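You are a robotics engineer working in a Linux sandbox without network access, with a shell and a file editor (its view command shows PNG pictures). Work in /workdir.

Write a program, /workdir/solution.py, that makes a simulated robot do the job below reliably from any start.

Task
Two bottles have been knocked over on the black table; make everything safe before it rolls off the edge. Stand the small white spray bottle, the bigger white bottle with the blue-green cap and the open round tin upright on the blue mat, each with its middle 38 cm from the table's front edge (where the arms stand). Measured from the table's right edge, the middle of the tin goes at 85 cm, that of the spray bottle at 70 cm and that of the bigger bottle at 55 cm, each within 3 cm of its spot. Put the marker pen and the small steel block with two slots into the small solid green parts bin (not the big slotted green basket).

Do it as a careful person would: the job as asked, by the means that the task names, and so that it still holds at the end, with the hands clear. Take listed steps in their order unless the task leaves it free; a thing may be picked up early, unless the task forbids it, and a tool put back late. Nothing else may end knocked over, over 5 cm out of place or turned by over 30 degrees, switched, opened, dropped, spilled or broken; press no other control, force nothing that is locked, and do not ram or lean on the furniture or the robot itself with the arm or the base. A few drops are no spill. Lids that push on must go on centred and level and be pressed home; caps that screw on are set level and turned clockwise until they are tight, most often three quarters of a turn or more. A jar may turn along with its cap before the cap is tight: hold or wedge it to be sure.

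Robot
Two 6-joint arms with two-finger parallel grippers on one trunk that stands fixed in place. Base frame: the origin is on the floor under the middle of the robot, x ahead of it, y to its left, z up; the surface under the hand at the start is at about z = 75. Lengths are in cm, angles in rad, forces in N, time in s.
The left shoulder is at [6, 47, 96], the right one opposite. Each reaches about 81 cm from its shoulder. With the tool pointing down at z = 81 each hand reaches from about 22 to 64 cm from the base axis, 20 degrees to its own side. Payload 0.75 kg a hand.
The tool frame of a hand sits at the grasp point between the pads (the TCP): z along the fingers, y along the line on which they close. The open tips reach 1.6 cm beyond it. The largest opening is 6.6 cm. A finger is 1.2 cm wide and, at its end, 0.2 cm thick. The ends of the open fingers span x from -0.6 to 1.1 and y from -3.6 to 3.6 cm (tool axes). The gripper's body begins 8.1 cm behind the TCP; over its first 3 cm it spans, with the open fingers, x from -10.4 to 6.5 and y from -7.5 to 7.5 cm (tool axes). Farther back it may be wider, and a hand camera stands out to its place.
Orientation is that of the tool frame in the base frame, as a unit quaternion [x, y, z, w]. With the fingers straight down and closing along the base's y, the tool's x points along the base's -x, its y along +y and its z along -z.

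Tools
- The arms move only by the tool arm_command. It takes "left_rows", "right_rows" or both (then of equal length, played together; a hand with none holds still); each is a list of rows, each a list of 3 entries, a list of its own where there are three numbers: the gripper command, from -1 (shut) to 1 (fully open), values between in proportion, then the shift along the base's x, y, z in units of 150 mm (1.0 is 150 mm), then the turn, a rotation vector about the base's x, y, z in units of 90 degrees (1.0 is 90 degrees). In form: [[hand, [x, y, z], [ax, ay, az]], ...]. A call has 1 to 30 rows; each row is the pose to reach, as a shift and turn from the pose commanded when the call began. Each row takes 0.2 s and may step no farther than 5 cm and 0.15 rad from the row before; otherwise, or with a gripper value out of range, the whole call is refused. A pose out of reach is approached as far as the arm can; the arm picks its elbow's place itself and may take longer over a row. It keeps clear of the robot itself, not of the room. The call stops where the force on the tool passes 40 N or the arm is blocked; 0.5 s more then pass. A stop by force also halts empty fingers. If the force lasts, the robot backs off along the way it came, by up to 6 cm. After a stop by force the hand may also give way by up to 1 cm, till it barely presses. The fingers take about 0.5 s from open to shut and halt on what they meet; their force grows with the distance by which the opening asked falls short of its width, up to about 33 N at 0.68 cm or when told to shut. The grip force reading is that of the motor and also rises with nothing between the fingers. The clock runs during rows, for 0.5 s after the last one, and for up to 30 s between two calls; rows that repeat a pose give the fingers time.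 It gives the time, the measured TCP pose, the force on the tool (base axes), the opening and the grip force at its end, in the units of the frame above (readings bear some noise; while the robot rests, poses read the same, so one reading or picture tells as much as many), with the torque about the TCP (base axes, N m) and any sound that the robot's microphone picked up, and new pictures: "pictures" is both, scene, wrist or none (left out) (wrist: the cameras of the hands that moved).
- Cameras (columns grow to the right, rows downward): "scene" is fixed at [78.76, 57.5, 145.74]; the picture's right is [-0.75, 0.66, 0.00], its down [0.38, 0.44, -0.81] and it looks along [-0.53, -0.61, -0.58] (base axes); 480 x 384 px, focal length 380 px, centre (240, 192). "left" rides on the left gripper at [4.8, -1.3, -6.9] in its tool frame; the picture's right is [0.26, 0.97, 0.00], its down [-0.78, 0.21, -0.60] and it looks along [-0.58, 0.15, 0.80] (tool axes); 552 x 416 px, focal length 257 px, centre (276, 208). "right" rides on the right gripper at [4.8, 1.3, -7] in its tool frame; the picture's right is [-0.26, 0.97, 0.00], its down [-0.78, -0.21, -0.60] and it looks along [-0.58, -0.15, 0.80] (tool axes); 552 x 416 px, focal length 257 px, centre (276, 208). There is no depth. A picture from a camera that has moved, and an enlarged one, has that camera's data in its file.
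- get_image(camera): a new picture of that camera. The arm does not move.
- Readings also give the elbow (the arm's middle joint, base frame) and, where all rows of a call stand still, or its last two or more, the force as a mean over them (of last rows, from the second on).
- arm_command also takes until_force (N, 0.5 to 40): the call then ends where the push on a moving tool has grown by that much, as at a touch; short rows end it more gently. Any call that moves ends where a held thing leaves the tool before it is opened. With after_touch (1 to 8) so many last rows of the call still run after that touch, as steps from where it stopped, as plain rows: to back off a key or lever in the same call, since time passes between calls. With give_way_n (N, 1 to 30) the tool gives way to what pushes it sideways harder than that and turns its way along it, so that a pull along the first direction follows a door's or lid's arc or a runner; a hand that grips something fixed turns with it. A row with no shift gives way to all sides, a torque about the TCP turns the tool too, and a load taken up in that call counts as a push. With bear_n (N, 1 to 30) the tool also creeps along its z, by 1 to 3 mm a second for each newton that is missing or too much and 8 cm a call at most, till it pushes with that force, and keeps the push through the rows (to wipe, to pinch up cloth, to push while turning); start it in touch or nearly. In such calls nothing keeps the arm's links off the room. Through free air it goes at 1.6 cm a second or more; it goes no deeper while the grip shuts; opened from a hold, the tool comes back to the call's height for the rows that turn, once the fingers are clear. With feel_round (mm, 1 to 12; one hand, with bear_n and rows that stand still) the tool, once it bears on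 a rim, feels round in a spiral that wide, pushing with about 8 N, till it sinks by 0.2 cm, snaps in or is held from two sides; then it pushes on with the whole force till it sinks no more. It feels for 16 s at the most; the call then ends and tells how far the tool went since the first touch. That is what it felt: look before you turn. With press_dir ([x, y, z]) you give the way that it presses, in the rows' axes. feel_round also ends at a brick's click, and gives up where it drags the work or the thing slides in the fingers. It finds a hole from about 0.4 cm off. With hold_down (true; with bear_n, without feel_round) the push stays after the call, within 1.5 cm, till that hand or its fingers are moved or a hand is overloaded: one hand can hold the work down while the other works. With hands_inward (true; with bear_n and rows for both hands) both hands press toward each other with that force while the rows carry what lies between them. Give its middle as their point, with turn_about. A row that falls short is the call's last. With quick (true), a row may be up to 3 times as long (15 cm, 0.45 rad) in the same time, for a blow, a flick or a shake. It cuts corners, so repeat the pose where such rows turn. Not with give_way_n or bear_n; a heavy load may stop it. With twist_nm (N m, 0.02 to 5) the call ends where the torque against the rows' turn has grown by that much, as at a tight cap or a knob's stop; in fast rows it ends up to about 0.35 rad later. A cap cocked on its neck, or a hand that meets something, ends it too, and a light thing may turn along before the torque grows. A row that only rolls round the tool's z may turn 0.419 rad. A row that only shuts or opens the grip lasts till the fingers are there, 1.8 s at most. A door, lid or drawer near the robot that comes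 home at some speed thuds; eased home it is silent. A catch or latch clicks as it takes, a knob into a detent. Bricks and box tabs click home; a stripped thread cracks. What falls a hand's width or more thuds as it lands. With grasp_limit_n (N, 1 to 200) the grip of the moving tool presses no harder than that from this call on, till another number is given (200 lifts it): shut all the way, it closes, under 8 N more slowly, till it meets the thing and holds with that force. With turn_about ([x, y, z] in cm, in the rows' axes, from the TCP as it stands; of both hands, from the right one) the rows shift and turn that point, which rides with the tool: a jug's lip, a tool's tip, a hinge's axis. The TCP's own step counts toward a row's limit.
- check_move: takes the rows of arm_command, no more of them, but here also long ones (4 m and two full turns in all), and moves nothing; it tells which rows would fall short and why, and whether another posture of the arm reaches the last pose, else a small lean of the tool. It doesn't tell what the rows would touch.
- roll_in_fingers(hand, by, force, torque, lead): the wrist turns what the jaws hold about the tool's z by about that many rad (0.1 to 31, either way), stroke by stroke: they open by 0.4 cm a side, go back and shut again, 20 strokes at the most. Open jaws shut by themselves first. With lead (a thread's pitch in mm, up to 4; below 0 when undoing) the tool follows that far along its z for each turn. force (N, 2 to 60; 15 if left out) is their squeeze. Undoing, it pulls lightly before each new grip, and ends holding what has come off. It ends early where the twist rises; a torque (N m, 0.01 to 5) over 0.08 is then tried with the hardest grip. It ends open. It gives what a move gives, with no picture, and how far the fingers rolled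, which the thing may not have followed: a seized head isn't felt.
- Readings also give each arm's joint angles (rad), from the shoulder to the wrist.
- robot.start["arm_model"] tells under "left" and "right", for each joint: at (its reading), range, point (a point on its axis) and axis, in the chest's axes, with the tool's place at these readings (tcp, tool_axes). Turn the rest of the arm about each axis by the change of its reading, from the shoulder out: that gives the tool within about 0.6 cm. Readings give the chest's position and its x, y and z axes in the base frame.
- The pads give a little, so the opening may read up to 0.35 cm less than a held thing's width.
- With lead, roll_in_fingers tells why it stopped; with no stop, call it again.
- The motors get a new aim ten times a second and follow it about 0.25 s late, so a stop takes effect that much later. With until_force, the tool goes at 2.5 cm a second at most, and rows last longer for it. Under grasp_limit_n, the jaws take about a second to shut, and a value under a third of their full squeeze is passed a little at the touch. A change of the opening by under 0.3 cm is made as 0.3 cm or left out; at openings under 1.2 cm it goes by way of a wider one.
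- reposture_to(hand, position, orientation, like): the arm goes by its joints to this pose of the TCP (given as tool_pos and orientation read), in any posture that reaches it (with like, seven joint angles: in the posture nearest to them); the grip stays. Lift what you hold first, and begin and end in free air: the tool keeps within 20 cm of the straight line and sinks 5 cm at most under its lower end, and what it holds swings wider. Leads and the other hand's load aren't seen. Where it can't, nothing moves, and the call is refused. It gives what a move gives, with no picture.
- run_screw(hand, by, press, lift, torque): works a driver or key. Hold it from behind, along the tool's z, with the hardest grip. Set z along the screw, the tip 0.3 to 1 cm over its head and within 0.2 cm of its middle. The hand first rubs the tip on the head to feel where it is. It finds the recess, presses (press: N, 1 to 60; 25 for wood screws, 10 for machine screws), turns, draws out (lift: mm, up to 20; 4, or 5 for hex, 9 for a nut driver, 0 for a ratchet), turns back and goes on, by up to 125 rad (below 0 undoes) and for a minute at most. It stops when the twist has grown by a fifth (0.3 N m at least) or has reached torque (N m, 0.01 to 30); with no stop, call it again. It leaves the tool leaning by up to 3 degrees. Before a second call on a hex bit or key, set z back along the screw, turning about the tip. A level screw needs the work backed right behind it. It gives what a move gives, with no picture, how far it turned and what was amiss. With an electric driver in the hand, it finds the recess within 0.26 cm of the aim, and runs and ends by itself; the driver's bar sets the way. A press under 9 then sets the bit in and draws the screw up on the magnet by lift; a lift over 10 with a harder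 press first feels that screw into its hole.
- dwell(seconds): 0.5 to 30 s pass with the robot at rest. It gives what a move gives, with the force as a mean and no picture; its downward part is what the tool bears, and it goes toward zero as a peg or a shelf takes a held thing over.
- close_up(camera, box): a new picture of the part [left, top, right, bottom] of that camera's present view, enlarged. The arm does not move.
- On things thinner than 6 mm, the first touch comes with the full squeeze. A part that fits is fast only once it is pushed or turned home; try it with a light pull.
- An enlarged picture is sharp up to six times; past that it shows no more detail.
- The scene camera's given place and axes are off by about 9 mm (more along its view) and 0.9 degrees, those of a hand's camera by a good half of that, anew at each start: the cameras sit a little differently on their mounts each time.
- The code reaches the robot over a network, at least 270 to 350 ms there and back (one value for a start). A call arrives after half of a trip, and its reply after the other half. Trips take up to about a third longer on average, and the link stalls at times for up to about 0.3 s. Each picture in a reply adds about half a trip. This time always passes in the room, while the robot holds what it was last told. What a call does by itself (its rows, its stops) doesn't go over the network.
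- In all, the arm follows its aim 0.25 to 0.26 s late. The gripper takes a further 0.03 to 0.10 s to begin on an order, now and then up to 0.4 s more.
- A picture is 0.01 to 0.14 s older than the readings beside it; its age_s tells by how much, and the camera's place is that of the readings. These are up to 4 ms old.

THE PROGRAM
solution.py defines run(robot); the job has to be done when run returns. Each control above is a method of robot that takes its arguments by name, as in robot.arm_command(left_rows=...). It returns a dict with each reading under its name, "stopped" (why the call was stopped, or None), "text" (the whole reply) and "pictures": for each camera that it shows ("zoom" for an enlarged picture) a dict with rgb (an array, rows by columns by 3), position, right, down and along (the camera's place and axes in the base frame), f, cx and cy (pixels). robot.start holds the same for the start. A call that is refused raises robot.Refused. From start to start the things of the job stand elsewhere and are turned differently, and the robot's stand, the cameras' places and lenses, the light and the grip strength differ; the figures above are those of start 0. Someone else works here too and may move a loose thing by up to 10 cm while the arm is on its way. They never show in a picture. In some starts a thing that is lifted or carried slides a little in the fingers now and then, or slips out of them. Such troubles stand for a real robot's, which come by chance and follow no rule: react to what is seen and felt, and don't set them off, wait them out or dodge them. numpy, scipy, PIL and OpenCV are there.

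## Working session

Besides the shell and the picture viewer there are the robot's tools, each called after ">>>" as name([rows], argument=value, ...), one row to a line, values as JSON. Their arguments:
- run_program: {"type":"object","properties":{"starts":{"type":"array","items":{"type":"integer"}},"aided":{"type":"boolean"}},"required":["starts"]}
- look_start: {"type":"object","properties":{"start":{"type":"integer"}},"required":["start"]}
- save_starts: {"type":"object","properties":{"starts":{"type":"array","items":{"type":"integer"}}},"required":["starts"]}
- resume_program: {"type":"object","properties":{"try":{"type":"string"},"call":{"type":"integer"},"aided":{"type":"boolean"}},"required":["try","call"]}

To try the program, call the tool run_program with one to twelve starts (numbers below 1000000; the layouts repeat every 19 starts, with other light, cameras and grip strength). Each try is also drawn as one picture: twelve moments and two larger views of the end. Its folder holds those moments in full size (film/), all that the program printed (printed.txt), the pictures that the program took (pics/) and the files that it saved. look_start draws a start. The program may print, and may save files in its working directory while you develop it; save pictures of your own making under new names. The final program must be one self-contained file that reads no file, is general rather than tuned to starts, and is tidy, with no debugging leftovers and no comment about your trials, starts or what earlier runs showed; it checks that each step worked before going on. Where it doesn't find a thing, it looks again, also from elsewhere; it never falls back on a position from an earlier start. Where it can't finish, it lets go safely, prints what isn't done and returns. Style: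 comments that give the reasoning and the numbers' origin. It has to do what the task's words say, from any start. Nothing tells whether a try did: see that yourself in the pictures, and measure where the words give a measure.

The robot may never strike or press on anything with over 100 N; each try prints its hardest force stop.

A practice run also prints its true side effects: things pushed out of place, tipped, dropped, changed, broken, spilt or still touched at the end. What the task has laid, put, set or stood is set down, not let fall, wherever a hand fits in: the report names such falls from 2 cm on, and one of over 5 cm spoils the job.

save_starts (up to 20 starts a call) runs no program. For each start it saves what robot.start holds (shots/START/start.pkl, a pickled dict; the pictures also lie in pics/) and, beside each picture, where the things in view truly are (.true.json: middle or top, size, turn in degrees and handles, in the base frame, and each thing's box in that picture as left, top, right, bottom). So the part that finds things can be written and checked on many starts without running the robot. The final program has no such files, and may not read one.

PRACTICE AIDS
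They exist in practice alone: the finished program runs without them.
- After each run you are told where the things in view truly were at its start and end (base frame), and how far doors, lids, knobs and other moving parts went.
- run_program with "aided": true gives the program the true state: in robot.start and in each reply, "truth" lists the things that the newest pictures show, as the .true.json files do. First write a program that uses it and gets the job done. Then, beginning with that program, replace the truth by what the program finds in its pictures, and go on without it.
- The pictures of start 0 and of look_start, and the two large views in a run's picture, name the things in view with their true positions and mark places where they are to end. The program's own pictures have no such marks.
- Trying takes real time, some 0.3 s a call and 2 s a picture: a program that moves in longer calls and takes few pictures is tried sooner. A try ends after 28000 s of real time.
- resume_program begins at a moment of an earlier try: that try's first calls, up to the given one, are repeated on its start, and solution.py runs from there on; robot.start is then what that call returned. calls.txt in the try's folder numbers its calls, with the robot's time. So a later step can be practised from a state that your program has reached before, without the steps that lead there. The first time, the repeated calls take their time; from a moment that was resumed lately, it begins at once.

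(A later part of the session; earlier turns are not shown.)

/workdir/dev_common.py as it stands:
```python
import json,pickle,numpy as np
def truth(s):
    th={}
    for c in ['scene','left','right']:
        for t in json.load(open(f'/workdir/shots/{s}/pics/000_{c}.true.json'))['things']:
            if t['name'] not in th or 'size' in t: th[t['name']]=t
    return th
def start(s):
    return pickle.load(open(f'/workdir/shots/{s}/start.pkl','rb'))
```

```bash
cd /workdir && cat src/20_view.py src/30_cal.py
```

```text
# ----------------------------------------------------------------------------------- pictures
# Maps of the table cover all that the two hands can reach, and the table's ends beside that.
MAP_CORNER, MAP_SIZE = np.array([6.0, -100.0]), np.array([76, 200])


class View:
    """A picture with its camera's pose, as read and as calibrated, and the robot's state then."""

    def __init__(self, picture, camera, joints, gaps):
        self.rgb, self.camera, self.joints, self.gaps = picture["rgb"], camera, joints, gaps
        self.f, self.centre = picture["f"], np.array([picture["cx"], picture["cy"]]) - 0.5
        axes = np.array([picture["right"], picture["down"], picture["along"]]).T
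        self.read = frame(Rotation.from_matrix(axes).as_matrix(), picture["position"])
        self.pose = self.read
        self.free = np.ones(self.rgb.shape[:2], np.uint8)  # zero where the robot hides the view

    def logs(self):
        """The colours in logarithms, where light and exposure only add a constant, less the cast."""
        logs = np.log(cv2.GaussianBlur(self.rgb.astype(np.float32), (0, 0), 0.7) + 12)
        # Table, plate and fingers are dark and grey and fill much of any picture: they give the cast.
        few = logs[::4, ::4].reshape(-1, 3)
        few = few[(few.max(1) < np.quantile(few.max(1), 0.4)) & (np.ptp(few, axis=1) < 0.4)]
        cast = np.median(few - few.mean(1, keepdims=True), axis=0) if len(few) else 0
        # Where the sensor is saturated, it shows no cast.
        return logs - cast * ramp(logs.min(2, keepdims=True), 5.55, 5.3)

    def project(self, points, pose=None):
        """Pixels of points; those behind the camera land far outside the picture."""
        pose = self.pose if pose is None else pose
        local = (points - pose[:3, 3]) @ pose[:3, :3]
        pixels = local[..., :2] / np.maximum(local[..., 2:], 0.1) * self.f + self.centre
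        return np.where(local[..., 2:] > 0.1, np.clip(pixels, -9e3, 9e3), -9e3)

    def depth(self, points):
        return (points - self.pose[:3, 3]) @ self.pose[:3, 2]

    def on_table(self, pixels, pose=None):
        """Where the rays through these pixels meet the table top."""
        pose = self.pose if pose is None else pose
        rays = np.column_stack([(pixels - self.centre) / self.f, np.ones(len(pixels))]) @ pose[:3, :3].T
        return pose[:3, 3] + rays * ((TABLE_Z - pose[2, 3]) / rays[:, 2:])

    def shows(self, points):
        """Which points are in the picture and not behind the robot."""
        return sample(self.free, self.project(points).round()) > 0

    def cover(self, mask, points, border):
        """Clear the mask where the hull of these points shows, and `border` pixels around it."""
        points = points[self.depth(points) > 0.7]
        if len(points) > 2:
            hull = cv2.convexHull(self.project(points).round().astype(np.int32))
            cv2.fillConvexPoly(mask, hull, 0)
            cv2.polylines(mask, [hull], True, 0, 2 * border + 1)

    def flatten(self, image, scale, height=0.0):
        """An image of this view laid onto the map, `height` above the table; `scale` cells a cm."""
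        lens = np.array([[self.f, 0, self.centre[0]], [0, self.f, self.centre[1]], [0, 0, 1]])
        corner = np.array([*MAP_CORNER, TABLE_Z + height]) - self.pose[:3, 3]
        warp = lens @ self.pose[:3, :3].T @ np.column_stack([[0, 1 / scale, 0], [1 / scale, 0, 0], corner])
        rows, columns = MAP_SIZE * scale
        flat = cv2.warpPerspective(image, warp, (columns, rows), flags=cv2.INTER_LINEAR | cv2.WARP_INVERSE_MAP)
        flat[warp[2, 0] * np.arange(columns) + warp[2, 1] * np.arange(rows)[:, None] + warp[2, 2] < 1] = 0
        return flat

    def open_table(self, scale):
        """The cells of the map, at the table's height, that neither the arms nor their plate hide."""
        free = self.free * 255
        self.cover(free, skin(PLATE, 8), 2)
        return self.flatten(free, scale) > 250


def sample(image, pixels):
    """Interpolated values of an image at pixels (..., 2); zero outside it."""
    flat = pixels.reshape(-1, 2).astype(np.float32)
    count = len(flat)
    flat = np.concatenate([flat, np.zeros((512 - count % 512, 2), np.float32)]).reshape(-1, 512, 2)
    values = cv2.remap(image, flat, None, cv2.INTER_LINEAR)
    return values.reshape((-1,) + image.shape[2:])[:count].reshape(pixels.shape[:-1] + image.shape[2:])


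def map_places(scale):
    """The x and y of every cell of the map."""
    return np.moveaxis(np.indices(MAP_SIZE * scale), 0, -1) / scale + MAP_CORNER


def log_grey(view):
    """The logarithm brings out the black top's faint mottling as strongly as the tape's."""
    return np.log(cv2.GaussianBlur(view.rgb.mean(2).astype(np.float32), (0, 0), 0.7) + 12)


# -------------------------------------------------------------------------------- calibration
def table_features(view, scale=5):
    """SIFT features of the picture laid flat on the table: their pixels and descriptors."""
    flat = np.clip((view.flatten(log_grey(view), scale) - 3.0) * 98, 0, 255).astype(np.uint8)
    away = np.hypot(length(map_places(scale) - view.pose[:2, 3]), view.pose[2, 3] - TABLE_Z)
    free = view.open_table(scale) & (away < 0.3 * view.f)  # a pixel under 3 mm
    free = cv2.erode(free.astype(np.uint8), np.ones((9, 9)))
    sift = cv2.SIFT_create(contrastThreshold=0.006)
    points = sorted({p.pt: p for p in sift.detect(flat, free)}.values(), key=lambda p: -p.response)[:1000]
    if len(points) < 20:
        return None
    for point in points:
        point.angle = 0  # all flattened pictures share the base's axes
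    points, descriptors = sift.compute(flat, points)
    spots = np.array([[*(MAP_CORNER + np.array(p.pt[::-1]) / scale), TABLE_Z] for p in points])
    return view.project(spots), descriptors / length(descriptors)[:, None]


def match(views, features, reach):
    """Pixels in two views that show the same spots of the table, at most `reach` apart as now placed."""
    if None in features or views[0].camera == views[1].camera == "scene":
        return None
    (pixels_a, codes_a), (pixels_b, codes_b) = features
    spots_a, spots_b = views[0].on_table(pixels_a)[:, :2], views[1].on_table(pixels_b)[:, :2]
    apart = (spots_a ** 2).sum(1)[:, None] + (spots_b ** 2).sum(1) - 2 * spots_a @ spots_b.T
    likeness = np.where(apart < reach ** 2, codes_a @ codes_b.T, 0)
    best = likeness.argmax(1)
    rows = np.arange(len(best))
    rows = rows[(likeness.argmax(0)[best] == rows) & (likeness[rows, best] > 0.88)]
    if len(rows) < 12:
        return None
    _, agree = cv2.findHomography(spots_a[rows], spots_b[best[rows]], cv2.RANSAC, 0.25)
    if agree is None or agree.sum() < 12:
        return None
    rows = rows[agree[:, 0] > 0]
    rows = rows[::len(rows) // 60 + 1]
    return pixels_a[rows], pixels_b[best[rows]]


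def mismatch(views, poses, pixels):
    """How far matched pixels lie from the picture of their common spot on the table."""
    spots = sum(view.on_table(seen, pose) for view, pose, seen in zip(views, poses, pixels)) / 2
    return np.hstack([view.project(spots, pose) - seen for view, pose, seen in zip(views, poses, pixels)])


class Calibration:
    """Finds the errors of arms and cameras that make all pictures of the table top agree.

    `values` holds, for each arm, the twelve errors of its joints and its camera's shift and turn
    on the mount, then the scene camera's shift and turn.
    """

    # Expected sizes of these errors, from the robot's description.
    SPREAD = np.array(2 * ([0.03] * 6 + [1e-9, 3e-4, 5e-4, 1e-3, 1e-3, 1e-9] + [0.35] * 3 + [0.006] * 3)
                      + [0.6, 0.6, 0.9] + [0.012] * 3)
    FIRST = {"left": 0, "right": 18}
    # Edges of an open finger as its hand's camera sees them (tool frame).
    FINGER_EDGES = np.array([[1.45, 4.72, -1.5], [0.85, 3.3, 1.56], [-0.17, 3.29, 1.56], [-1.72, 3.7, -3.0]])

    def __init__(self, start):
        self.arms = {hand: Kinematics(start, hand) for hand in HANDS}
        self.values = np.zeros(42)

    def poses(self, views, values):
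        """The cameras' true poses under these errors."""
        poses = np.array([view.read for view in views])
        cameras = np.array([view.camera for view in views])
        for hand, first in self.FIRST.items():
            arm, own = self.arms[hand], cameras == hand
            arm.errors = values[first:first + 12]
            q = np.array([view.joints[hand] for view in views])[own]
            poses[own] = (arm.true_tool(q) @ np.linalg.inv(arm.tool(q)) @ poses[own]
                          @ nudge(values[first + 12:first + 18]))
        poses[cameras == "scene"] = poses[cameras == "scene"] @ nudge(values[36:])
        return poses

    def place(self, view, border=6):
        """Give a view its true pose and mask the robot out of it."""
        view.pose = self.poses([view], self.values)[0]
        view.free[:] = 1
        for hand, arm in self.arms.items():
            q = view.joints[hand]
            elbow, wrist, tool, _ = arm.chain(q + arm.slack(q))
            solids = fingers(view.gaps[hand]) + (PALM[:2] if hand == view.camera else PALM)
            for solid in solids:
                view.cover(view.free, carry(tool, skin(solid, 2)), border)
            view.cover(view.free, link_points(arm.shoulder - 9 * UP, arm.shoulder, 7.0), 2)
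            view.cover(view.free, link_points(arm.shoulder, elbow), 2)
            view.cover(view.free, link_points(elbow, wrist), 2)

    def fit(self, views):
        """Calibrate from these views; tells whether each hand's pictures were tied in."""
        centre, spread = np.zeros(42), self.SPREAD.copy()
        # First round: as read, two pictures may disagree by 12 cm and the fingers by 25 pixels.
        for reach, border, miss in ((12, 25, 30), (1.5, 6, 2)):
            for view in views:
                self.place(view, border)
            features = [table_features(view) for view in views]
            pairs = {(a, b): match((views[a], views[b]), (features[a], features[b]), reach)
                     for a, b in itertools.combinations(range(len(views)), 2)}
            pairs = {pair: pixels for pair, pixels in pairs.items() if pixels}
            poses = self._adjust(views, pairs, centre, spread, miss)
            for hand, first in self.FIRST.items():
                mount = slice(first + 12, first + 15)
                centre[mount], spread[mount] = self._mount_shift(views, hand), 0.05
        for view, pose in zip(views, poses):
            self.place(view)
            view.pose = pose
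        tied = [views[index].camera for index in set(itertools.chain(*pairs))]
        return all(tied.count(hand) >= 4 for hand in HANDS)

    def _mount_shift(self, views, hand):
        """The camera's shift on its mount, from where the fingers show in the mean picture.

        This matters most for grasping, as things are then measured against the fingers.
        """
        own = [view for view in views if view.camera == hand]
        view, first = own[0], self.FIRST[hand]
        mean = np.mean([log_grey(each) for each in own], 0)
        mount = np.linalg.inv(self.arms[hand].tool(view.joints[hand])) @ view.read
        turn = nudge([0, 0, 0, *self.values[first + 15:first + 18]])
        corners = np.array([self.FINGER_EDGES, self.FINGER_EDGES[::-1] * [1, -1, 1]])
        points = np.linspace(corners[:, :-1], corners[:, 1:], 16)[1:-1]
        along = np.diff(view.project(corners, mount), axis=1)
        outward = along[..., ::-1] * [-1, 1] / length(along)[..., None]
        best = np.zeros(3)
        for step, blur in ((0.35, 6.0), (0.12, 2.0), (0.04, 0.8)):
            image = cv2.GaussianBlur(mean, (0, 0), blur)
            shifts = best + step * np.array(list(itertools.product(range(-4, 5), repeat=3)))
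            pixels = view.project(points - (shifts @ mount[:3, :3].T)[:, None, None, None], mount @ turn)
            light, dark = (sample(image, pixels + side * blur * outward) for side in (1, -1))
            contrast = np.clip(light - dark, -0.3, 0.3) * (light > 2.5) * (dark > 2.5)
            best = shifts[contrast.sum((1, 2, 3)).argmax()]
        return best

    def _adjust(self, views, pairs, centre, spread, miss):
        """Robust Gauss-Newton over the shared errors and a little play for each hand picture."""
        count, tiny = len(views), 1e-5
        play = [[1e-3] * 3 + [1e-5] * 3 if view.camera == "scene" else [0.1] * 3 + [0.003] * 3 for view in views]
        spread, centre = np.concatenate([spread, *play]), np.concatenate([centre, np.zeros(6 * count)])
        state = np.concatenate([self.values, np.zeros(6 * count)])
        probes = [nudge(six) for six in tiny * np.eye(6)]
        for round_ in range(8 if miss > 2 else 5):
            base = self.poses(views, state[:42])
            poses = base @ [nudge(six) for six in state[42:].reshape(-1, 6)]
            # How each unknown shifts and turns each camera.
            moves = [np.linalg.inv(base) @ self.poses(views, state[:42] + probe) for probe in tiny * np.eye(42)]
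            effect = np.array(moves)[..., [0, 1, 2, 2, 0, 1], [3, 3, 3, 1, 2, 0]].reshape(42, -1).T / tiny
            effect = np.hstack([effect, np.eye(6 * count)])
            normal, slope = np.zeros((6 * count, 6 * count)), np.zeros(6 * count)
            scale = max(0.5, miss / 2 ** round_)  # pixels; wider misses count less and less
            for (a, b), pixels in pairs.items():
                both = (views[a], views[b])
                error = mismatch(both, (poses[a], poses[b]), pixels)
                tried = [(poses[a] @ p, poses[b]) for p in probes] + [(poses[a], poses[b] @ p) for p in probes]
                change = np.stack([mismatch(both, each, pixels) - error for each in tried], -1) / tiny
                weight = 1 / (1 + (length(error) / scale) ** 2) / max(scale, 1) ** 2
                index = np.r_[6 * a:6 * a + 6, 6 * b:6 * b + 6]
                normal[np.ix_(index, index)] += np.einsum("nij,nik,n->jk", change, change, weight)
                slope[index] += np.einsum("nij,ni,n->j", change, error, weight)
            state = state - np.linalg.solve(effect.T @ normal @ effect + np.diag(spread ** -2),
                                            effect.T @ slope + (state - centre) / spread ** 2)
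        self.values = state[:42]
        return self.poses(views, self.values) @ [nudge(six) for six in state[42:].reshape(-1, 6)]
```

```bash
cd /workdir && cat src/40_shapes.py src/45_fit.py
```

```text
# ---------------------------------------------------------------------------------- the things
@dataclass
class Solid:
    """A box, or a cylinder about its z, for keeping clear of."""
    pose: np.ndarray
    half: np.ndarray
    round: bool = False

    def moved(self, pose):
        return Solid(pose @ self.pose, self.half, self.round)

    def distance(self, points):
        """Distance of points from the surface; negative inside."""
        x, y, z = np.moveaxis(np.abs((points - self.pose[:3, 3]) @ self.pose[:3, :3]), -1, 0)
        beyond = [np.hypot(x, y) - self.half[0]] if self.round else [x - self.half[0], y - self.half[1]]
        beyond.append(z - self.half[2])
        outside = np.sqrt(sum(np.maximum(each, 0) ** 2 for each in beyond))
        return outside + np.minimum(np.maximum.reduce(beyond), 0)

    def hides(self, eye, points):
        """Which points lie behind it, or behind the box around it, as seen from `eye`."""
        start, ends = (eye - self.pose[:3, 3]) @ self.pose[:3, :3], (points - self.pose[:3, 3]) @ self.pose[:3, :3]
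        shares = (np.array([[-self.half], [self.half]]) - start) / (ends - start + 1e-9)
        enter, leave = shares.min(0).max(-1), shares.max(0).min(-1)
        return (enter < leave) & (enter < 1) & (leave > 0)

    def points(self, spacing=1.2):
        points = skin(cuboid(*np.column_stack([-self.half, self.half])), spacing)
        if self.round:
            points[:, :2] *= (self.half[0] / np.maximum(length(points[:, :2]), self.half[0]))[:, None]
        return carry(self.pose, points)


def solid_around(points, round_=False):
    low, high = points.reshape(-1, 3).min(0), points.reshape(-1, 3).max(0)
    return Solid(frame(np.eye(3), (low + high) / 2), (high - low) / 2, round_)


@dataclass
class Part:
    """A convex piece of a thing and its colour; None if its edges show too faintly to be of use."""
    points: np.ndarray
    colour: str
    round: bool = False
    facing: np.ndarray = None  # for a flat patch, the side from which it is seen


def turned(colour, *profile, facing=None):
    """A part that is round about z, from (radius, height) pairs."""
    spokes = turn_z(np.linspace(0, 2 * np.pi, 32, endpoint=False))[:, :, 0]
    return Part(np.concatenate([radius * spokes + height * UP for radius, height in profile]), colour, True, facing)


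def square(colour, x, y, z, facing=None):
    return Part(cuboid(x, y, z).reshape(-1, 3), colour, False, facing)


def holds(tilts, heights, beyonds, cost, sides=(0.0,)):
    """Ways to hold a thing: the tool's poses in its frame, and how unwelcome each is.

    The fingers close along the thing's y. `tilt` is the angle, in degrees, between them and its
    axis, and the point aimed at lies `beyond` the TCP, so that the tips can stay off the table.
    """
    poses, costs = [], []
    for tilt, height, beyond, side, roll in itertools.product(tilts, heights, beyonds, sides, (0, np.pi)):
        attitude = tool_attitude(0.0, np.radians(tilt), roll)
        poses.append(frame(attitude, [0, side, height] - beyond * attitude[:, 2]))
        costs.append(cost(tilt, height, beyond))
    return np.array(poses), np.array(costs)


@dataclass(eq=False)
class Shape:
    """What a thing is like. Its frame is at its middle, with z along its axis or upward."""
    name: str
    parts: list
    stances: tuple  # how it can rest on the table
    width: float = 0.0  # between the fingers
    grasps: tuple = None
    marks: list = field(default_factory=list)  # parts that only serve to recognise it

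    def __post_init__(self):
        self.round = self.parts[0].round
        self.height = max(part.points[:, 2].max() for part in self.parts)
        self.radius = self.parts[0].points[:, 0].max()
        for part in self.parts + self.marks:
            part.points = part.points - self.height / 2 * UP
        if self.grasps:
            self.grasps = shifted(self.grasps[0], -self.height / 2 * UP), self.grasps[1]
        self.visible = [part for part in self.parts + self.marks if part.colour]
        self.solids = [solid_around(part.points, part.round) for part in self.parts]
        self.points = np.concatenate([solid.points() for solid in self.solids])

    def resting(self, stance, x, y, yaw=0.0):
        """Its pose on the table; lying, its top points toward `yaw` and its x points down."""
        if stance == "lying":
            return frame(turn_z(yaw) @ turn_y(np.pi / 2), [x, y, TABLE_Z + self.radius])
        return frame(turn_z(yaw), [x, y, TABLE_Z + self.height / 2])


# The sizes below were measured on scaled pictures of the things.
SPRAY = Shape(
    "spray bottle",
    [turned("white", (2.22, 0), (2.22, 8.5), (1.9, 9.4), (1.3, 10.0)),
     turned("white", (1.3, 10.0), (1.3, 11.3)),
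     turned("white", (0.9, 11.3), (0.9, 12.1), (0.72, 13.8))],
    ("upright", "lying"), width=4.44,
    grasps=holds(range(20, 131, 10), (5.0, 6.3, 7.6), (0.0, 0.6),
                 lambda tilt, height, beyond: 0.2 * abs(height - 6) + 0.5 * beyond + 0.03 * max(40 - tilt, 0)))
REFILL = Shape(
    "bigger bottle",
    [turned("white", (2.9, 0), (2.9, 11.7), (2.6, 13.0), (2.0, 13.7), (1.15, 14.5)),
     turned("teal", (1.37, 14.75), (1.37, 16.2))],
    ("upright", "lying"), width=5.8,
    grasps=holds(range(20, 131, 10), (7.5, 9.0, 10.5), (0.0,),
                 lambda tilt, height, beyond: 0.2 * abs(height - 8.5) + 0.03 * max(40 - tilt, 0)))
# The tin is wider than the hand opens, so it is pinched by its wall, one finger inside.
TIN = Shape(
    "tin", [turned("cream", (3.65, 0), (3.65, 6.6))], ("upright", "lying"), width=0.3,
    grasps=holds(range(0, 51, 10), (6.0,), (0.0,), lambda tilt, height, beyond: (tilt / 25) ** 2, (-3.5, 3.5)),
    marks=[turned("black", (3.35, 6.6), facing=UP)])  # its dark opening
PEN = Shape(
    "marker pen",
    [turned("white", (0.85, 0.9), (0.85, 8.6)),
     turned("black", (0.9, 8.6), (0.9, 13.5)),
     turned("black", (0.75, 0), (0.75, 0.9))],
    ("lying",), width=1.7,
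    grasps=holds(range(70, 111, 10), (3.5, 5.0, 6.5, 8.0, 9.5), (0.9, 1.05),
                 lambda tilt, height, beyond: 0.25 * abs(height - 6.5) + 6 * (beyond - 0.9) + 0.04 * abs(tilt - 90)))
# The block is heavy, so it is held at its middle only.
BLOCK = Shape(
    "steel block", [square(None, (-3.5, 3.5), (-2, 2), (0, 2))], ("upright",), width=4.0,
    grasps=holds(range(0, 31, 10), (1.0,), (0.85, 1.15), lambda tilt, height, beyond: 0.04 * tilt + beyond - 0.85),
    marks=[square("white", (-3.5, 3.5), (-2, 2), (2, 2), UP),  # its bright top and the two slots
           square("black", (-2.3, -0.9), (-0.2, 0.2), (2, 2), UP), square("black", (0.9, 2.3), (-0.2, 0.2), (2, 2), UP)])
# The bin has a low front wall between two posts, and a ledge along the top of its back wall.
BIN_FLOOR, BIN_INSIDE = 0.4, np.array([5.0, 8.0])
BIN = Shape(
    "parts bin",
    [square("green", (-5.5, -5.05), (-8.5, 8.5), (0, 7.5)), square("green", (5.05, 5.5), (-8.5, 8.5), (0, 7.5)),
     square("green", (-5.5, 5.5), (8.1, 8.5), (0, 7.5)), square("green", (-5.5, 5.5), (7.3, 8.5), (6.9, 7.5)),
     square("green", (-5.5, 5.5), (-8.5, -8.1), (0, 4.3)),
     square("green", (-5.5, -4.0), (-8.5, -8.1), (0, 7.5)), square("green", (4.0, 5.5), (-8.5, -8.1), (0, 7.5))],
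    ("upright",),
    marks=[square("green", (-5.4, 5.4), (-8.4, 8.4), (0, BIN_FLOOR)),  # its floor and its label
           square("white", (-3.25, 3.25), (-8.5, -8.5), (0.65, 3.1), np.array([0, -1, 0]))])


@dataclass(eq=False)
class Thing:
    shape: Shape
    pose: np.ndarray = None  # None while it is not known
    spot: np.ndarray = None  # where it is to stand; None if it goes into the bin
    placed: bool = False
    hint: np.ndarray = None  # where to look first while its pose is not known
    searches: int = 0  # for it, in vain and in a row
    alarms: int = 0  # how often it seemed to be gone but was not
    tries: int = 0

    def lose(self, near=None):
        """Forget its pose; it is thought to be near there, or near the place given."""
        if self.pose is not None or near is not None:
            self.hint = self.pose[:3, 3] if near is None else near
        self.pose, self.placed = None, False

    def solids(self):
        return [solid.moved(self.pose) for solid in self.shape.solids]

    def stance(self):
        return "upright" if self.pose[2, 2] > 0.7 else "lying"


# ------------------------------------------------------------------------ recognising the things
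def looks(colour, logs):
    """For log colours: a tone that steps down at the edges of a thing of this colour, and their likeness to it.

    The limits lie midway between the colours as they were measured on pictures of the things.
    """
    red, green, blue = np.moveaxis(logs, -1, 0)
    least, most = np.minimum(np.minimum(red, green), blue), np.maximum(np.maximum(red, green), blue)
    if colour == "white":
        return least - 1.5 * (most - least), ramp(least, 4.1, 5.3) * ramp(most - least, 0.34, 0.18)
    if colour == "black":
        return -most, ramp(most, 5.2, 4.3)
    if colour == "teal":
        excess = np.minimum(green, blue) - red
        return 2 * excess, ramp(excess, 0.1, 0.4) * ramp(green - blue, 0.25, 0.1)
    if colour == "cream":
        excess = np.minimum(red, green) - blue
        return 2 * excess + most / 2, ramp(excess, 0.06, 0.25) * ramp(red - green, 0.3, 0.18) * ramp(green - red, 0.25, 0.12)
    if colour == "blue":
        excess = blue - np.maximum(red, green)
        return 3 * excess, ramp(excess, 0.08, 0.15) * ramp(blue - red, 0.2, 0.3) * ramp(red, 5.0, 4.7)
    excess = green - np.maximum(red, blue)
    return 3 * excess, ramp(excess, 0.06, 0.3)


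class Contour:
    """The convex outline of a part in a view."""

    def __init__(self, view, part, points):
        self.part, self.depth = part, view.depth(points).mean()
        pixels = view.project(points)
        order = cv2.convexHull(pixels.astype(np.float32), returnPoints=False)[:, 0]
        self.pixels = pixels[order]
        sides = np.roll(self.pixels, -1, 0) - self.pixels
        self.normals = sides[:, ::-1] * [1, -1] / (length(sides)[:, None] + 1e-9)
        # A sample every half centimetre, or every fourth pixel if that is more.
        gone = np.append(0, np.cumsum(length(sides)))
        count = min(int(gone[-1] / max(0.5 * view.f / self.depth, 4)) + 1, 200)
        places = np.interp((np.arange(count) + 0.5) / count * gone[-1], gone, np.arange(len(gone)))
        side, share = np.divmod(places, 1)
        side = side.astype(int) % len(order)
        first, second = points[order[side]], points[np.roll(order, -1)[side]]
        self.samples, self.outward = first + share[:, None] * (second - first), self.normals[side]

    def contains(self, pixels):
        return (pixels @ self.normals.T < np.sum(self.pixels * self.normals, 1)).all(1)


def outline(view, shape, pose, screens):
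    """For each colour of a thing, points on the edges that this view would show, and their outward normals."""
    eye, contours, edges = view.pose[:3, 3], [], {}
    for part in shape.visible:
        points = carry(pose, part.points)
        points = points[view.depth(points) > 1]
        if len(points) > 2 and (part.facing is None
                                or pose[:3, :3] @ part.facing @ (eye - points[0]) > 0.25 * length(eye - points[0])):
            contours.append(Contour(view, part, points))
    for own in contours:
        # Right before the lens, the least error of the model would shift an edge across the picture.
        pixels, keep = view.project(own.samples), view.shows(own.samples) & (view.depth(own.samples) > 4)
        for other in contours:
            if other is own or own.part.facing is not None or other.part.facing is not None:
                continue
            if other.part.colour == own.part.colour:
                keep &= ~other.contains(pixels + 2.5 * own.outward)
            elif other.depth < own.depth:
                keep &= ~other.contains(pixels - 1.5 * own.outward)
        edges.setdefault(own.part.colour, []).append((own.samples[keep], own.outward[keep]))
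    for colour, pieces in edges.items():
        points, normals = (np.concatenate(each) for each in zip(*pieces))
        keep = np.ones(len(points), bool)
        for solid in screens if len(points) else ():
            keep &= ~solid.hides(eye, points)
        if keep.any():
            yield colour, points[keep], normals[keep]


def edge_evidence(view, colour, points, normals, reach):
    """Offsets up to `reach` across an outline, and how much the picture has an edge of this colour there."""
    offsets = np.linspace(-reach, reach, 2 * int(min(14 * reach, 12)) + 3)
    scale = view.f / view.depth(points)[:, None, None]
    middles = view.project(points)[:, None] + scale * offsets[:, None] * normals[:, None]
    # Four probes, a blur's width away: inside, outside, and both ways along the outline.
    across = (1.2 + 0.02 * scale) * normals[:, None]
    along = across[..., ::-1] * [1, -1]
    probes = middles + np.array([-across, across, -along, along])
    logs = sample(view.logs, probes)
    tone, likeness = looks(colour, logs[:2])
    step = np.maximum(tone[0] - tone[1], 0)
    # Shade and reflections can spoil a thing's colour, so any edge that runs the right way counts in part.
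    contrast = np.maximum(length(logs[0] - logs[1]) - 2 * length(logs[2] - logs[3]), 0)
    evidence = (0.45 * np.minimum(2 * likeness[0], 1) * step ** 2 / (step ** 2 + 0.3 ** 2)
                + 0.55 * contrast ** 2 / (contrast ** 2 + 0.13 ** 2))
    return offsets, evidence * (sample(view.free, probes[:2].round()) > 0).all(0)


@dataclass
class Sighting:
    pose: np.ndarray
    score: float  # the share of the outline that the pictures bear out
    seen: int  # the number of samples that this rests on

    @property
    def support(self):
        """For ranking: chance edges give a sample up to about 0.3, so only what is above that counts."""
        return (self.score - 0.3) * self.seen


# How far a fit may shift (cm) and turn (rad) a thing: on the table, heaped in the bin, and between the fingers.
ON_TABLE = np.array([2, 2, 1e-4, 1e-5, 1e-5, 0.5])
IN_BIN = np.array([2, 2, 0.7, 0.2, 0.2, 0.5])
IN_HAND = np.array([1, 0.15, 1, 0.03, 0.2, 0.03])
NEAR, WIDE = (1.2, 0.8, 0.5, 0.3), (2.0, 1.4, 1.0, 0.6, 0.3)  # how far each round of a fit looks for edges


def fit_outline(shape, pose, views, screens, reaches=NEAR, spread=ON_TABLE, axes=None):
    """Move a thing's model till its outline lies on the edges in the pictures.

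    It shifts along and turns about `axes` (upright at its middle if None), held back by `spread`.
    """
    if axes is None:
        axes = frame(np.eye(3), pose[:3, 3])
        if shape.round and pose[2, 2] > 0.7:
            spread = np.append(spread[:5], 1e-5)  # its turn about its own axis does not show
    gone = np.zeros(6)
    for reach in reaches:
        normal, slope = np.diag(spread ** -2.0), -gone / spread ** 2
        moved = axes @ nudge(gone) @ np.linalg.inv(axes) @ pose
        for view in views:
            for colour, points, normals in outline(view, shape, moved, screens):
                offsets, evidence = edge_evidence(view, colour, points, normals, reach)
                near = evidence * np.exp(-0.4 * (offsets / reach) ** 2)
                peak = np.maximum(near - 0.9 * near.max(1, keepdims=True), 0) * (
                    np.abs(np.arange(len(offsets)) - near.argmax(1)[:, None]) < 3)
                miss = peak @ offsets / (peak.sum(1) + 1e-9)
                # The way in which a point has to move to cross the edge in the picture.
                local = (points - view.pose[:3, 3]) @ view.pose[:3, :3]
                way = np.column_stack([normals, -np.sum(normals * local[:, :2], 1) / local[:, 2]]) @ view.pose[:3, :3].T
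                way, lever = way @ axes[:3, :3], (points - axes[:3, 3]) @ axes[:3, :3] - gone[:3]
                change = np.hstack([way, np.cross(lever, way)])
                weight = near.max(1) ** 2 / (miss ** 2 + (0.5 * reach) ** 2)
                normal += change.T @ (weight[:, None] * change)
                slope += change.T @ (weight * miss)
        gone += np.linalg.solve(normal, slope)
    return judge(shape, axes @ nudge(gone) @ np.linalg.inv(axes) @ pose, views, screens)


def judge(shape, pose, views, screens):
    """How well the pictures bear out a thing at this pose."""
    best = [edge_evidence(view, *edge, 0.25)[1].max(1) for view in views for edge in outline(view, shape, pose, screens)]
    best = np.concatenate(best + [[]])
    return Sighting(pose, best.sum() / (len(best) + 4), len(best))


def colour_map(views, colour, height, scale=2):
    """The share of the views that see this colour at each place, `height` above the table."""
    total, count = 0.0, 0.3
    for view in views:
        free = view.flatten(view.free * 255, scale, height) > 250
        total, count = total + free * looks(colour, view.flatten(view.logs, scale, height))[1], count + free
    return (total / count).astype(np.float32)


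def candidates(shape, stance, views, area, lift):
    """Poses at which the views agree on a patch of a thing's colour and size; `area` masks the map."""
    parts = shape.parts if shape is BIN else shape.visible[:1]
    body = solid_around(np.concatenate([part.points for part in parts]), shape.round)
    home = shape.resting(stance, 0, 0) @ body.pose
    levels = (-0.8, 0, 0.8) if stance == "upright" and body.half[2] > 1 else (0,)
    shares = np.mean([colour_map(views, parts[0].colour, home[2, 3] - TABLE_Z + lift + level * body.half[2])
                      for level in levels], 0) ** 2
    cells = np.dstack([*(np.indices((57, 57)) / 2 - 14), np.zeros((57, 57))])
    yaws = np.zeros(1) if shape.round and stance == "upright" else np.radians(np.arange(0, 180, 12))
    responses = []
    for yaw in yaws:
        away = Solid(frame(turn_z(yaw) @ home[:3, :3], np.zeros(3)), body.half, body.round).distance(cells)
        inside, around = away < 0.01, (away > 0.4) & (away < 1.2 + 0.4 * body.half.min())
        responses.append(area * cv2.filter2D(shares, -1, inside / inside.sum() - around / around.sum()))
    responses = np.array(responses)
    peaks = np.argwhere((responses == ndimage.maximum_filter(responses, (5, 9, 9), mode="wrap")) & (responses > 0.03))
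    for turn, *cell in peaks[np.argsort(-responses[tuple(peaks.T)])[:6]]:
        # The patch does not tell which end is which; only for some things is that all the same.
        for flip in (0,) if len(yaws) == 1 or shape is BLOCK else (0, np.pi):
            pose = shape.resting(stance, *(MAP_CORNER + np.array(cell) / 2), yaws[turn] + flip)
            yield shifted(pose, lift * UP - pose[:3, :3] @ body.pose[:3, 3] * [1, 1, 0])


def search(shape, views, area, screens, lift=0.0):
    """Sightings of a thing within an area of the map, the best first; with `lift`, it lies about that high."""
    def fitted(pose):
        near = [view for view in views if view.shows(carry(pose, shape.points[::7])).mean() > 0.3]
        near = sorted(near, key=lambda view: view.depth(pose[:3, 3]) / view.f)[:8]
        return fit_outline(shape, pose, near, screens, WIDE, IN_BIN if lift else ON_TABLE)

    found = [fitted(pose) for stance in shape.stances for pose in candidates(shape, stance, views, area, lift)]
    # A fit can catch on the wrong edge, so the best ones are tried again from a little aside.
    for sighting in sorted(found, key=lambda each: -each.support)[:2]:
        found += [fitted(shifted(sighting.pose, 1.5 * way)) for way in turn_z(np.arange(4) * np.pi / 2)[:, 0]]
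    return sorted(found, key=lambda each: -each.support)
```

```bash
cd /workdir && cat src/47_table.py src/50_arm.py
```

```text
# ----------------------------------------------------------------------------------- the table
@dataclass
class Table:
    """Where its front (x) and its right and left edge (y) are, in axes turned by `turn` from the base's."""
    front: float
    right: float
    left: float
    turn: float = 0.0

    CORNER = 3.0  # radius, from the pictures; where the plate hides the front edge, the corners give it

    def spot(self, from_front, from_right):
        return turn_z(self.turn)[:2, :2] @ [self.front + from_front, self.right + from_right]

    def inside(self, places):
        """How far places lie within those three edges."""
        x, y = np.moveaxis(places[..., :2] @ turn_z(self.turn)[:2, :2], -1, 0)
        return np.minimum(x - self.front, np.minimum(y - self.right, self.left - y))

    def rim(self):
        """Points and outward normals along the right end, the front with its corners, and the left end."""
        x, right, left = self.front + self.CORNER, self.right + self.CORNER, self.left - self.CORNER
        back, across, arc = np.arange(x, 80, 0.5), np.arange(right, left, 0.5), np.linspace(0, np.pi / 2, 10)
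        pieces = [[(back, right, -np.pi / 2)], [(x, right, np.pi + arc), (x, across, np.pi), (x, left, np.pi - arc)],
                  [(back, left, np.pi / 2)]]
        for piece in pieces:
            xs, ys, angles = np.hstack([np.broadcast_arrays(*each) for each in piece])
            normals = turn_z(angles + self.turn)[:, :2, 0]
            yield np.column_stack([xs, ys]) @ turn_z(-self.turn)[:2, :2] + self.CORNER * normals, normals


def measure_table(views, scale=4):
    """Lay the table's outline on the step from its black top to the lighter floor."""
    known = np.array([view.open_table(scale) for view in views])
    logs = sum(view.flatten(view.logs, scale) * mask[..., None] for view, mask in zip(views, known))
    logs = (logs / np.maximum(known.sum(0), 1)[..., None]).astype(np.float32)
    # Where tape or basket show, with their strong colours, the edge is neither seen nor denied.
    usable = ndimage.binary_erosion(known.any(0) & (np.ptp(logs, axis=2) < 0.8))
    layers = np.dstack([logs.mean(2), usable]).astype(np.float32)

    def support(table, probe):
        """For each of the three edges, the length that the pictures show less the length that they deny."""
        totals = []
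        for points, normals in table.rim():
            inner, outer = (sample(layers, (points + side * normals - MAP_CORNER)[:, ::-1] * scale)
                            for side in (-probe, probe))
            step = np.maximum(outer[:, 0] - inner[:, 0], 0)
            totals.append(np.sum((step / (step + 0.6) - 0.17) * (inner[:, 1] * outer[:, 1] > 0.99)) / 2)
        return np.array(totals)

    def best(tables, edges, probe=0.6):
        return max(tables, key=lambda table: support(table, probe)[edges].sum())

    # The task's spots lie up to 85 cm from the right edge, and the robot stands at the table.
    table = best([Table(30, right, 100) for right in np.arange(-98, -10, 0.5)], [0])
    table = best([replace(table, left=left) for left in np.arange(table.right + 90, 100, 0.5)], [2])
    table = best([replace(table, front=front) for front in np.arange(7, 35, 0.5)], [0, 1, 2])
    for size in (1.0, 1.0, 0.5, 0.25):
        steps = size * np.arange(-2, 3)
        # Turning is tried together with the shifts that keep the edges in place in mid-table.
        table = best([Table(table.front + 0.5 * shift, table.right - 0.2 * turn, table.left - 0.2 * turn, table.turn + 0.004 * turn)
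                      for shift in steps for turn in steps], [0, 1, 2], 0.3)
        table = best([replace(table, right=table.right + 0.3 * shift) for shift in steps], [0, 1], 0.3)
        table = best([replace(table, left=table.left + 0.3 * shift) for shift in steps], [1, 2], 0.3)
    right, front, _ = support(table, 0.6)
    return table if right > 4 and front > 1 else None


def find_clutter(views, table, bin_):
    """Boxes around what else stands up from the table: the green basket and the blue counter."""
    places, solids = map_places(2), []
    # Their colour, two heights at which a share of the views has to show it, and their height with some to spare.
    for colour, levels, share, height in (("green", (0.5, 9.0), 0.5, 11.5), ("blue", (2.0, 3.5), 0.35, 7.0)):
        shares = np.min([colour_map(views, colour, level) for level in levels], 0)
        patches = (shares > share) & (table.inside(places) > 0)
        if bin_ is not None:
            patches &= length(places - bin_[:2, 3]) > 13
        labels, count = ndimage.label(ndimage.binary_opening(patches))
        for label in range(1, count + 1):
            cells = places[labels == label]
            if len(cells) > 24:
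                x, y = np.column_stack([cells.min(0) - 1.3, cells.max(0) + 1.3])
                solids.append(solid_around(cuboid(x, y, (TABLE_Z, TABLE_Z + height))))
    return solids


# ------------------------------------------------------------------------------ moving the arms
class Rig:
    """The robot and its newest readings."""

    def __init__(self, robot):
        self.robot, self.joints, self.gaps = robot, {}, {}
        self._note(robot.start)

    def _note(self, reply):
        for hand in HANDS:
            if f"{hand}_joint angles" in reply:
                self.joints[hand] = np.array(reply[f"{hand}_joint angles"])[JOINTS]
                self.gaps[hand] = reply[f"{hand}_finger_gap"]

    def call(self, control, **arguments):
        try:
            reply = getattr(self.robot, control)(**arguments)
        except self.robot.Refused as refusal:
            raise Mishap(f"{control} was refused: {refusal}") from refusal
        self._note(reply)
        return reply

    def views(self, reply):
        return [View(picture, "scene" if name == "zoom" else name, dict(self.joints), dict(self.gaps))
                for name, picture in reply["pictures"].items()]


class Arm:
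    """Moves one arm along joint paths, commanding ahead of them by what sag and friction take."""

    ROW_TIME = 0.2

    def __init__(self, rig, hand, model):
        self.rig, self.hand, self.model = rig, hand, model
        self.goal = self.q  # where the joints are meant to be
        self.aim = None  # what they were last told; None if the robot has changed that by itself
        self.way = np.ones(6)  # each joint's last direction
        self.learnt = {1: np.zeros(6), -1: np.zeros(6)}  # additions to the lead, by direction
        self.opening = OPEN

    @property
    def q(self):
        return self.rig.joints[self.hand]

    @property
    def gap(self):
        return self.rig.gaps[self.hand]

    @property
    def pose(self):
        return self.model.true_tool(self.q)

    @property
    def target(self):
        return self.model.true_tool(self.goal)

    def holds(self, shape):
        """Whether the shut fingers stand as far apart as this thing is wide; the pads give a little."""
        return max(shape.width - 0.7, 0.1) < self.gap < shape.width + 0.5

    def miss(self):
        """How far the TCP is from where it is meant to be."""
        return (self.pose - self.target)[:3, 3]

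    def _lead(self, q, way):
        """Command less resting angle, as measured on this arm; the shoulder's grows with its load."""
        reach = self.model.reach(q)
        up = np.array([3, 6 - 0.22 * reach, 1, 3, 5, 5]) / 1000 + self.learnt[1]
        down = np.array([-3, -0.85 * reach, -15, -3, -5, -4]) / 1000 + self.learnt[-1]
        return np.where(way > 0, up, down)

    def _anchor(self):
        """Rows count from the last command, so make that known by commanding the present pose."""
        aim = self.q + (self._lead(self.q, 1) + self._lead(self.q, -1)) / 2
        pose = self.model.tool(aim)
        self.rig.call("reposture_to", hand=self.hand, position=pose[:3, 3].tolist(),
                      orientation=Rotation.from_matrix(pose[:3, :3]).as_quat().tolist(),
                      like=np.insert(aim, 2, 0).tolist())
        self.aim = aim

    def _in_rows(self, aims):
        """Split the steps that a change of lead has made longer than a row may be (5 cm, 0.15 rad)."""
        rows = [self.aim]
        for aim in aims:
            before, after = self.model.tool(rows[-1]), self.model.tool(aim)
            size = max(length(after[:3, 3] - before[:3, 3]) / 4.7, length(turn_between(before, after)) / 0.14)
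            rows += list(np.linspace(rows[-1], aim, int(size) + 2)[1:])
        return rows[1:]

    def _play(self, aims):
        """Send joint aims as rows; a stop ends in a Mishap."""
        while aims:
            if self.aim is None:
                self._anchor()
            origin, aims = self.model.tool(self.aim), self._in_rows(aims)
            batch, aims = aims[:30], aims[30:]
            poses = self.model.tool(np.array(batch))
            rows = [[2 * self.opening / OPEN - 1, ((pose[:3, 3] - origin[:3, 3]) / 15).tolist(),
                     (turn_between(origin, pose) / (np.pi / 2)).tolist()] for pose in poses]
            stopped = self.rig.call("arm_command", **{f"{self.hand}_rows": rows})["stopped"]
            if stopped:
                self.aim, self.goal = None, self.q
                raise (Dropped if "left the tool" in stopped else Mishap)(f"the {self.hand} arm stopped: {stopped}")
            # The robot pulls back a command that is left about 5 cm ahead of the hand.
            self.aim = batch[-1] if length((poses[-1] - self.model.tool(self.q))[:3, 3]) < 4.6 else None

    def _arrive(self, aims):
        """Play aims that end at the goal, and leave the command close to the hand."""
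        if self.way[1] < 0 and self.model.reach(self.goal) > 50:
            # Far out, raising the shoulder takes 4 to 5 cm of lead; once it is there, friction holds it with less.
            aims = aims + 2 * aims[-1:] + [aims[-1] + [0, 0.02, 0, 0, 0, 0]]
        self._play(aims)

    def follow(self, path, speed):
        """Drive along a joint path, with no part of the hand much faster than `speed`."""
        path = np.vstack([self.goal, path])
        tools = self.model.tool(path)
        turns = Rotation.from_matrix(tools[1:, :3, :3] @ np.swapaxes(tools[:-1, :3, :3], 1, 2)).magnitude()
        # Rows needed for each piece, by its length, its turn and its fastest joint.
        needs = np.maximum.reduce([length(np.diff(tools[:, :3, 3], axis=0)) / (speed * self.ROW_TIME),
                                   turns / min(0.12, 0.012 * speed), np.abs(np.diff(path, axis=0)).max(1) / 0.12])
        marks = np.append(0, np.cumsum(needs + 1e-9))
        stops = np.linspace(0, marks[-1], int(np.ceil(marks[-1])) + 1)[1:]
        aims, turned_at = [], self.goal
        for q in np.column_stack([np.interp(stops, marks, joint) for joint in path.T]):
            # A joint counts as reversed only once it has to go back by a noticeable angle.
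            reverses = (q - turned_at) * self.way < -0.002
            self.way = np.where(reverses, -self.way, self.way)
            turned_at = np.where((q - turned_at) * self.way > 0, q, turned_at)
            aims.append(q + self._lead(q, self.way))
        self.goal = path[-1]
        self._arrive(aims)

    def straight(self, pose, speed=6.0):
        """Move the tool to a pose along a straight line."""
        start = self.target
        shares = np.linspace(0, 1, int(length(pose[:3, 3] - start[:3, 3])) + 2)[1:, None]
        turns = Rotation.from_rotvec(shares * turn_between(start, pose)).as_matrix()
        path = self.model.motors(frame(turns @ start[:3, :3], start[:3, 3] + shares * (pose - start)[:3, 3]))
        if self.model.room(path).min() < -0.15 or np.abs(np.diff(np.vstack([self.q, path]), axis=0)).max() > 0.6:
            raise Mishap(f"a straight move is out of the {self.hand} arm's range")
        self.follow(path, speed)

    def settle(self, tolerance=0.25, limit=1.5):
        """Take out what is left of the error; one beyond `limit` means that something is in the way."""
        for _ in range(3):
            miss, error = length(self.miss()), self.goal - self.q
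            if miss > limit:
                self.aim, self.goal, self.learnt = None, self.q, {way: np.zeros(6) for way in self.learnt}
                raise Mishap(f"the {self.hand} hand is {miss:.1f} cm off its way")
            if miss < tolerance:
                return
            for way in self.learnt:
                self.learnt[way] = np.clip(self.learnt[way] + 0.6 * error * (self.way == way), -0.015, 0.015)
            self.way = np.where(error * self.way * self.model.LEVERS < -0.2, -self.way, self.way)
            self._arrive([self.goal + self._lead(self.goal, self.way)])

    def touch_down(self, depth):
        """Go on down in steps till the hand lags, and stop pressing; False if it meets nothing within `depth`."""
        start, free = self.target, self.miss()[2]
        # The arm is the softer the farther it reaches; one step gives a few newtons at any reach.
        step = 0.009 * self.model.reach(self.q)
        for gone in np.arange(step, depth, step):
            self.straight(shifted(start, -gone * UP))
            if self.miss()[2] - free > 0.9 * step:
                self.goal = self.q
                self._arrive([self.goal + self._lead(self.goal, self.way)])
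                return True
        return False

    def grip(self, opening):
        """Set the fingers and give them time to get there."""
        if self.aim is None:
            self._anchor()
        self.opening = opening
        self._play([self.aim] * 2)
```

```bash
cd /workdir && cat dev.py dev_hooks.py t20.py; ls runs | tail -30
```

```text
import sys,pickle,time,glob,os,json
for _f in sorted(glob.glob('/workdir/src/*.py')): exec(compile(open(_f).read(),_f,'exec'))
np.set_printoptions(precision=2,suppress=True,linewidth=200)
from dev_common import truth,start
def load(path):
    L=pickle.load(open(path,'rb')); V=[]; q={}; g={}; st=L[0][1]
    for tag,r in L:
        for h in HANDS:
            if h+'_joint angles' in r: q[h]=np.array(r[h+'_joint angles'])[JOINTS]; g[h]=r[h+'_finger_gap']
        for k,p in r.get('pictures',{}).items():
            v=View(p,'scene' if k=='zoom' else k,dict(q),dict(g)); v.tag=tag; V.append(v)
    return st,V
def sheet(ims,name,cols=5,w=400):
    ims=[cv2.resize(i,(w,w*3//4),interpolation=cv2.INTER_AREA) for i in ims]
    while len(ims)%cols: ims.append(ims[0]*0)
    cv2.imwrite(f'/workdir/view/{name}.png',np.vstack([np.hstack(ims[i:i+cols]) for i in range(0,len(ims),cols)])[:,:,::-1])
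def calibrated(run):
    f=f'/workdir/runs/{run}/cal2.pkl'
    st,V=load(f'/workdir/runs/{run}/log.pkl'); C=Calibration(st)
    S=[v for v in V if v.tag in('start','survey','zoom')]
    if os.path.exists(f): C.values,P=pickle.load(open(f,'rb'))
    else:
        C.fit(S); P=[v.pose for v in S]; pickle.dump((C.values,P),open(f,'wb'))
    for v in V: C.place(v)
    for v,p in zip(S,P): v.pose=p
    return st,V,C
def alltruth(s):
    t={}
    for k in (s%19+19,s%19): t.update(truth(k))
    return t
def crop(v,c,half,size=160):
    c=np.array(c,float); d=v.depth(c)
    if d<3: return None
    p=v.project(c); k=half*v.f/d*2/size
    if not sample(v.free,p[None])[0]: return None
    M=np.array([[k,0,p[0]-k*size/2],[0,k,p[1]-k*size/2]])
    return cv2.warpAffine(v.rgb,M,(size,size),flags=cv2.INTER_CUBIC|cv2.WARP_INVERSE_MAP)
NAMES={SPRAY:'white spray bottle',REFILL:'refill bottle',TIN:'cream tin',PEN:'marker pen',BLOCK:'gauge block',BIN:'green spare bin'}
def true_pose(shape,t):
    e=t.get(NAMES[shape])
    if e is None: return None
    c=np.array(e['centre']); yaw=np.radians(e['yaw'])
    if shape is PEN: return shape.resting('lying',*c[:2],yaw)
    if shape in(SPRAY,REFILL) and e['tilt']>45:
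        top=np.array(t['spray button' if shape is SPRAY else 'refill cap']['centre']); d=top-c; d[2]=0; d/=length(d)
        m=c+d*(1.5 if shape is SPRAY else .2); return shape.resting('lying',*m[:2],np.arctan2(d[1],d[0]))
    return shape.resting('upright',*c[:2],yaw)
def yaw_of(P): return np.degrees(np.arctan2(*(P[1::-1,0] if P[2,2]>.7 else P[1::-1,2])))
def draw(v,shape,pose,im=None,screens=(),col=(255,0,255)):
    im=v.rgb.copy() if im is None else im
    for c,p,n in outline(v,shape,pose,screens):
        for a,b in zip(v.project(p),n): cv2.line(im,tuple(a.round().astype(int)),tuple((a+3*b).round().astype(int)),col,1)
    return im
RUNS=sorted(os.path.basename(os.path.dirname(f)) for f in glob.glob('/workdir/runs/00[6-9]*/log.pkl')+glob.glob('/workdir/runs/010*/log.pkl'))
def sno(run): return int(run.split('start')[1])
def replay(run):
    """views with the run's own calibration, and the log entry of each"""
    st,V=load(f'/workdir/runs/{run}/log.pkl'); C=Calibration(st); C.values=pickle.load(open(f'/workdir/runs/{run}/values.pkl','rb'))
    L=[r for t,r in pickle.load(open(f'/workdir/runs/{run}/log.pkl','rb')) for k in r.get('pictures',{})]
    for v,r in zip(V,L): C.place(v); v.log=r
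    return st,V,C
SH={s.name:s for s in NAMES}
def believed(v,name): return v.log['belief'][name][0]
def screens_of(v,name): return [solid_around(PLATE)]+[s.moved(p) for n,(p,_) in v.log['belief'].items() if n!=name and p is not None for s in SH[n].solids]

# ======================================================================= development hooks
import pickle as _pickle, time as _time, traceback as _tb, inspect as _inspect
_LOG=[]; _OUT=open('dbg.txt','w'); _JOB=[None]; _CLOCK=[0]
np.set_printoptions(precision=2,suppress=True,linewidth=220)
def dbg(*a): _print(f'{_CLOCK[0]:6.1f}',*a,file=_OUT,flush=True)
_call=Rig.call
def _c(self,control,**k):
    r=_call(self,control,**k); _CLOCK[0]=r.get('clock',_CLOCK[0]); j=_JOB[0]
    if r.get('stopped'): dbg('STOPPED',r['stopped'])
    odd=[l for l in r.get('text','').splitlines() if l.strip() and not l.startswith(('left_','right_','chest','clock','left joints','right joints','stops so far'))]
    if control=='reposture_to': dbg('ANCHOR')
    if odd and not r.get('pictures'): dbg('TEXT',control,odd)
    e={a:b for a,b in r.items() if a!='text'}; tag=control
    if r.get('pictures'):
        names=[f.function for f in _inspect.stack(0)]
        tag=('zoom' if control=='close_up' else 'survey') if 'survey' in names else next(n for n in names if n in('check','watch','locate','approach','deliver','lower','inspect'))
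        e['belief']={sh.name:(t.pose,t.placed) for sh,t in j.things.items()}; e['held']=j.held and j.held.shape.name; e['grasp']=j.grasp; e['current']=getattr(j,'current',None)
        dbg('  PIC',sum(len(x.get('pictures',())) for _,x in _LOG),tag,list(r['pictures']))
    _LOG.append((tag,e)); return r
Rig.call=_c
_play=Arm._play
def _p(self,aims,**k):
    try: _play(self,aims,**k)
    finally:
        r=_LOG[-1][1]
        dbg('     ',self.hand[0],len(aims),'at',self.pose[:3,3],'miss',self.miss(),'gap',self.gap,'F',r.get(self.hand+'_force'),'cmd',(self.model.tool(self.aim)-self.model.tool(self.q))[:3,3] if self.aim is not None else None,'way',''.join('+' if w>0 else '-' for w in self.way),'L',(1000*np.where(self.way>0,self.learnt[1],self.learnt[-1])).round().astype(int))
Arm._play=_p
_move=Job.move
def _m(self,thing,plan):
    self.current=thing.shape.name
    dbg('MOVE',thing.shape.name,thing.pose[:3,3],thing.stance(),plan.hand,'cost %.1f t%.0f open %.1f'%(plan.cost,np.degrees(np.arccos(-plan.grasp[2,2])),plan.opening),'stop',None if plan.stopover is None else plan.stopover[:3,3]); _move(self,thing,plan)
Job.move=_m
_lower=Job.lower
def _l(self,arm,place,*a):
    dbg('LOWER'); r=_lower(self,arm,place,*a); dbg('TOUCH at',(arm.pose-place)[:3,3]); return r
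Job.lower=_l
_bf=Eyes._best_fit
def _b(self,thing,pose,others,views,**k):
    f=_bf(self,thing,pose,others,views,**k)
    if f.seen: dbg('    fit','HAND' if k else '',thing.shape.name,views[0].camera,'%.2f/%d'%(f.score,f.seen),(f.pose-pose)[:3,3],'%.0f deg'%np.degrees(length(turn_between(pose,f.pose))))
    return f
Eyes._best_fit=_b
_search=search
def search(shape,views,*a):
    F=_search(shape,views,*a); dbg('    search',shape.name,len(views),*['%.2f/%d%s'%(f.score,f.seen,np.round(f.pose[:3,3],1)) for i,f in enumerate(F) if all(length((f.pose-g.pose)[:3,3])>1 for g in F[:i])][:3]); return F
_note=Eyes.note
def _n(self,thing,pose): _note(self,thing,pose); dbg('NOTE',thing.shape.name,pose[:3,3],thing.stance(),'placed',thing.placed,thing.spot)
Eyes.note=_n
_print=print
def print(*a,**k): _print(*a,**k); dbg('PRINT',*a)
def run(robot):
    _LOG.append(('start',robot.start)); _JOB[0]=j=Job(robot); t=_time.process_time()
    try: j.run()
    except Exception: dbg(_tb.format_exc()); raise
    finally:
        dbg('END cpu',_time.process_time()-t); _pickle.dump(_LOG,open('log.pkl','wb')); _pickle.dump(j.calibration.values,open('values.pkl','wb'))
from dev import *
class R: pass
for run in sys.argv[1:] or RUNS:
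    st,V,C=calibrated(run); S=[v for v in V if v.tag in('start','survey','zoom')]; T=alltruth(sno(run))
    r=R(); r.start=st; j=Job(r); j.planner.table=measure_table(S); j.eyes.find(list(j.things.values()),S); o=[]
    for sh,t in j.things.items():
        P=true_pose(sh,T)
        o.append('none' if t.pose is None else '%.1f/%.0f'%(length((t.pose-P)[:3,3]),0 if sh.round and P[2,2]>.7 else (yaw_of(t.pose)-yaw_of(P)+90)%(180 if sh is BLOCK else 360)-90))
    print(run.ljust(12),*o,len(find_clutter(S,j.planner.table,j.things[BIN].pose)))
010_start20
010_start21
010_start23
010_start24
010_start25
010_start28
010_start29
010_start31
010_start32
010_start37
011_start38
011_start39
011_start41
012_start41
013_start41
014_start41
015_start41
016_start41
017_start38
017_start40
017_start42
017_start43
017_start44
017_start45
017_start46
017_start47
017_start48
017_start49
017_start50
017_start51
```

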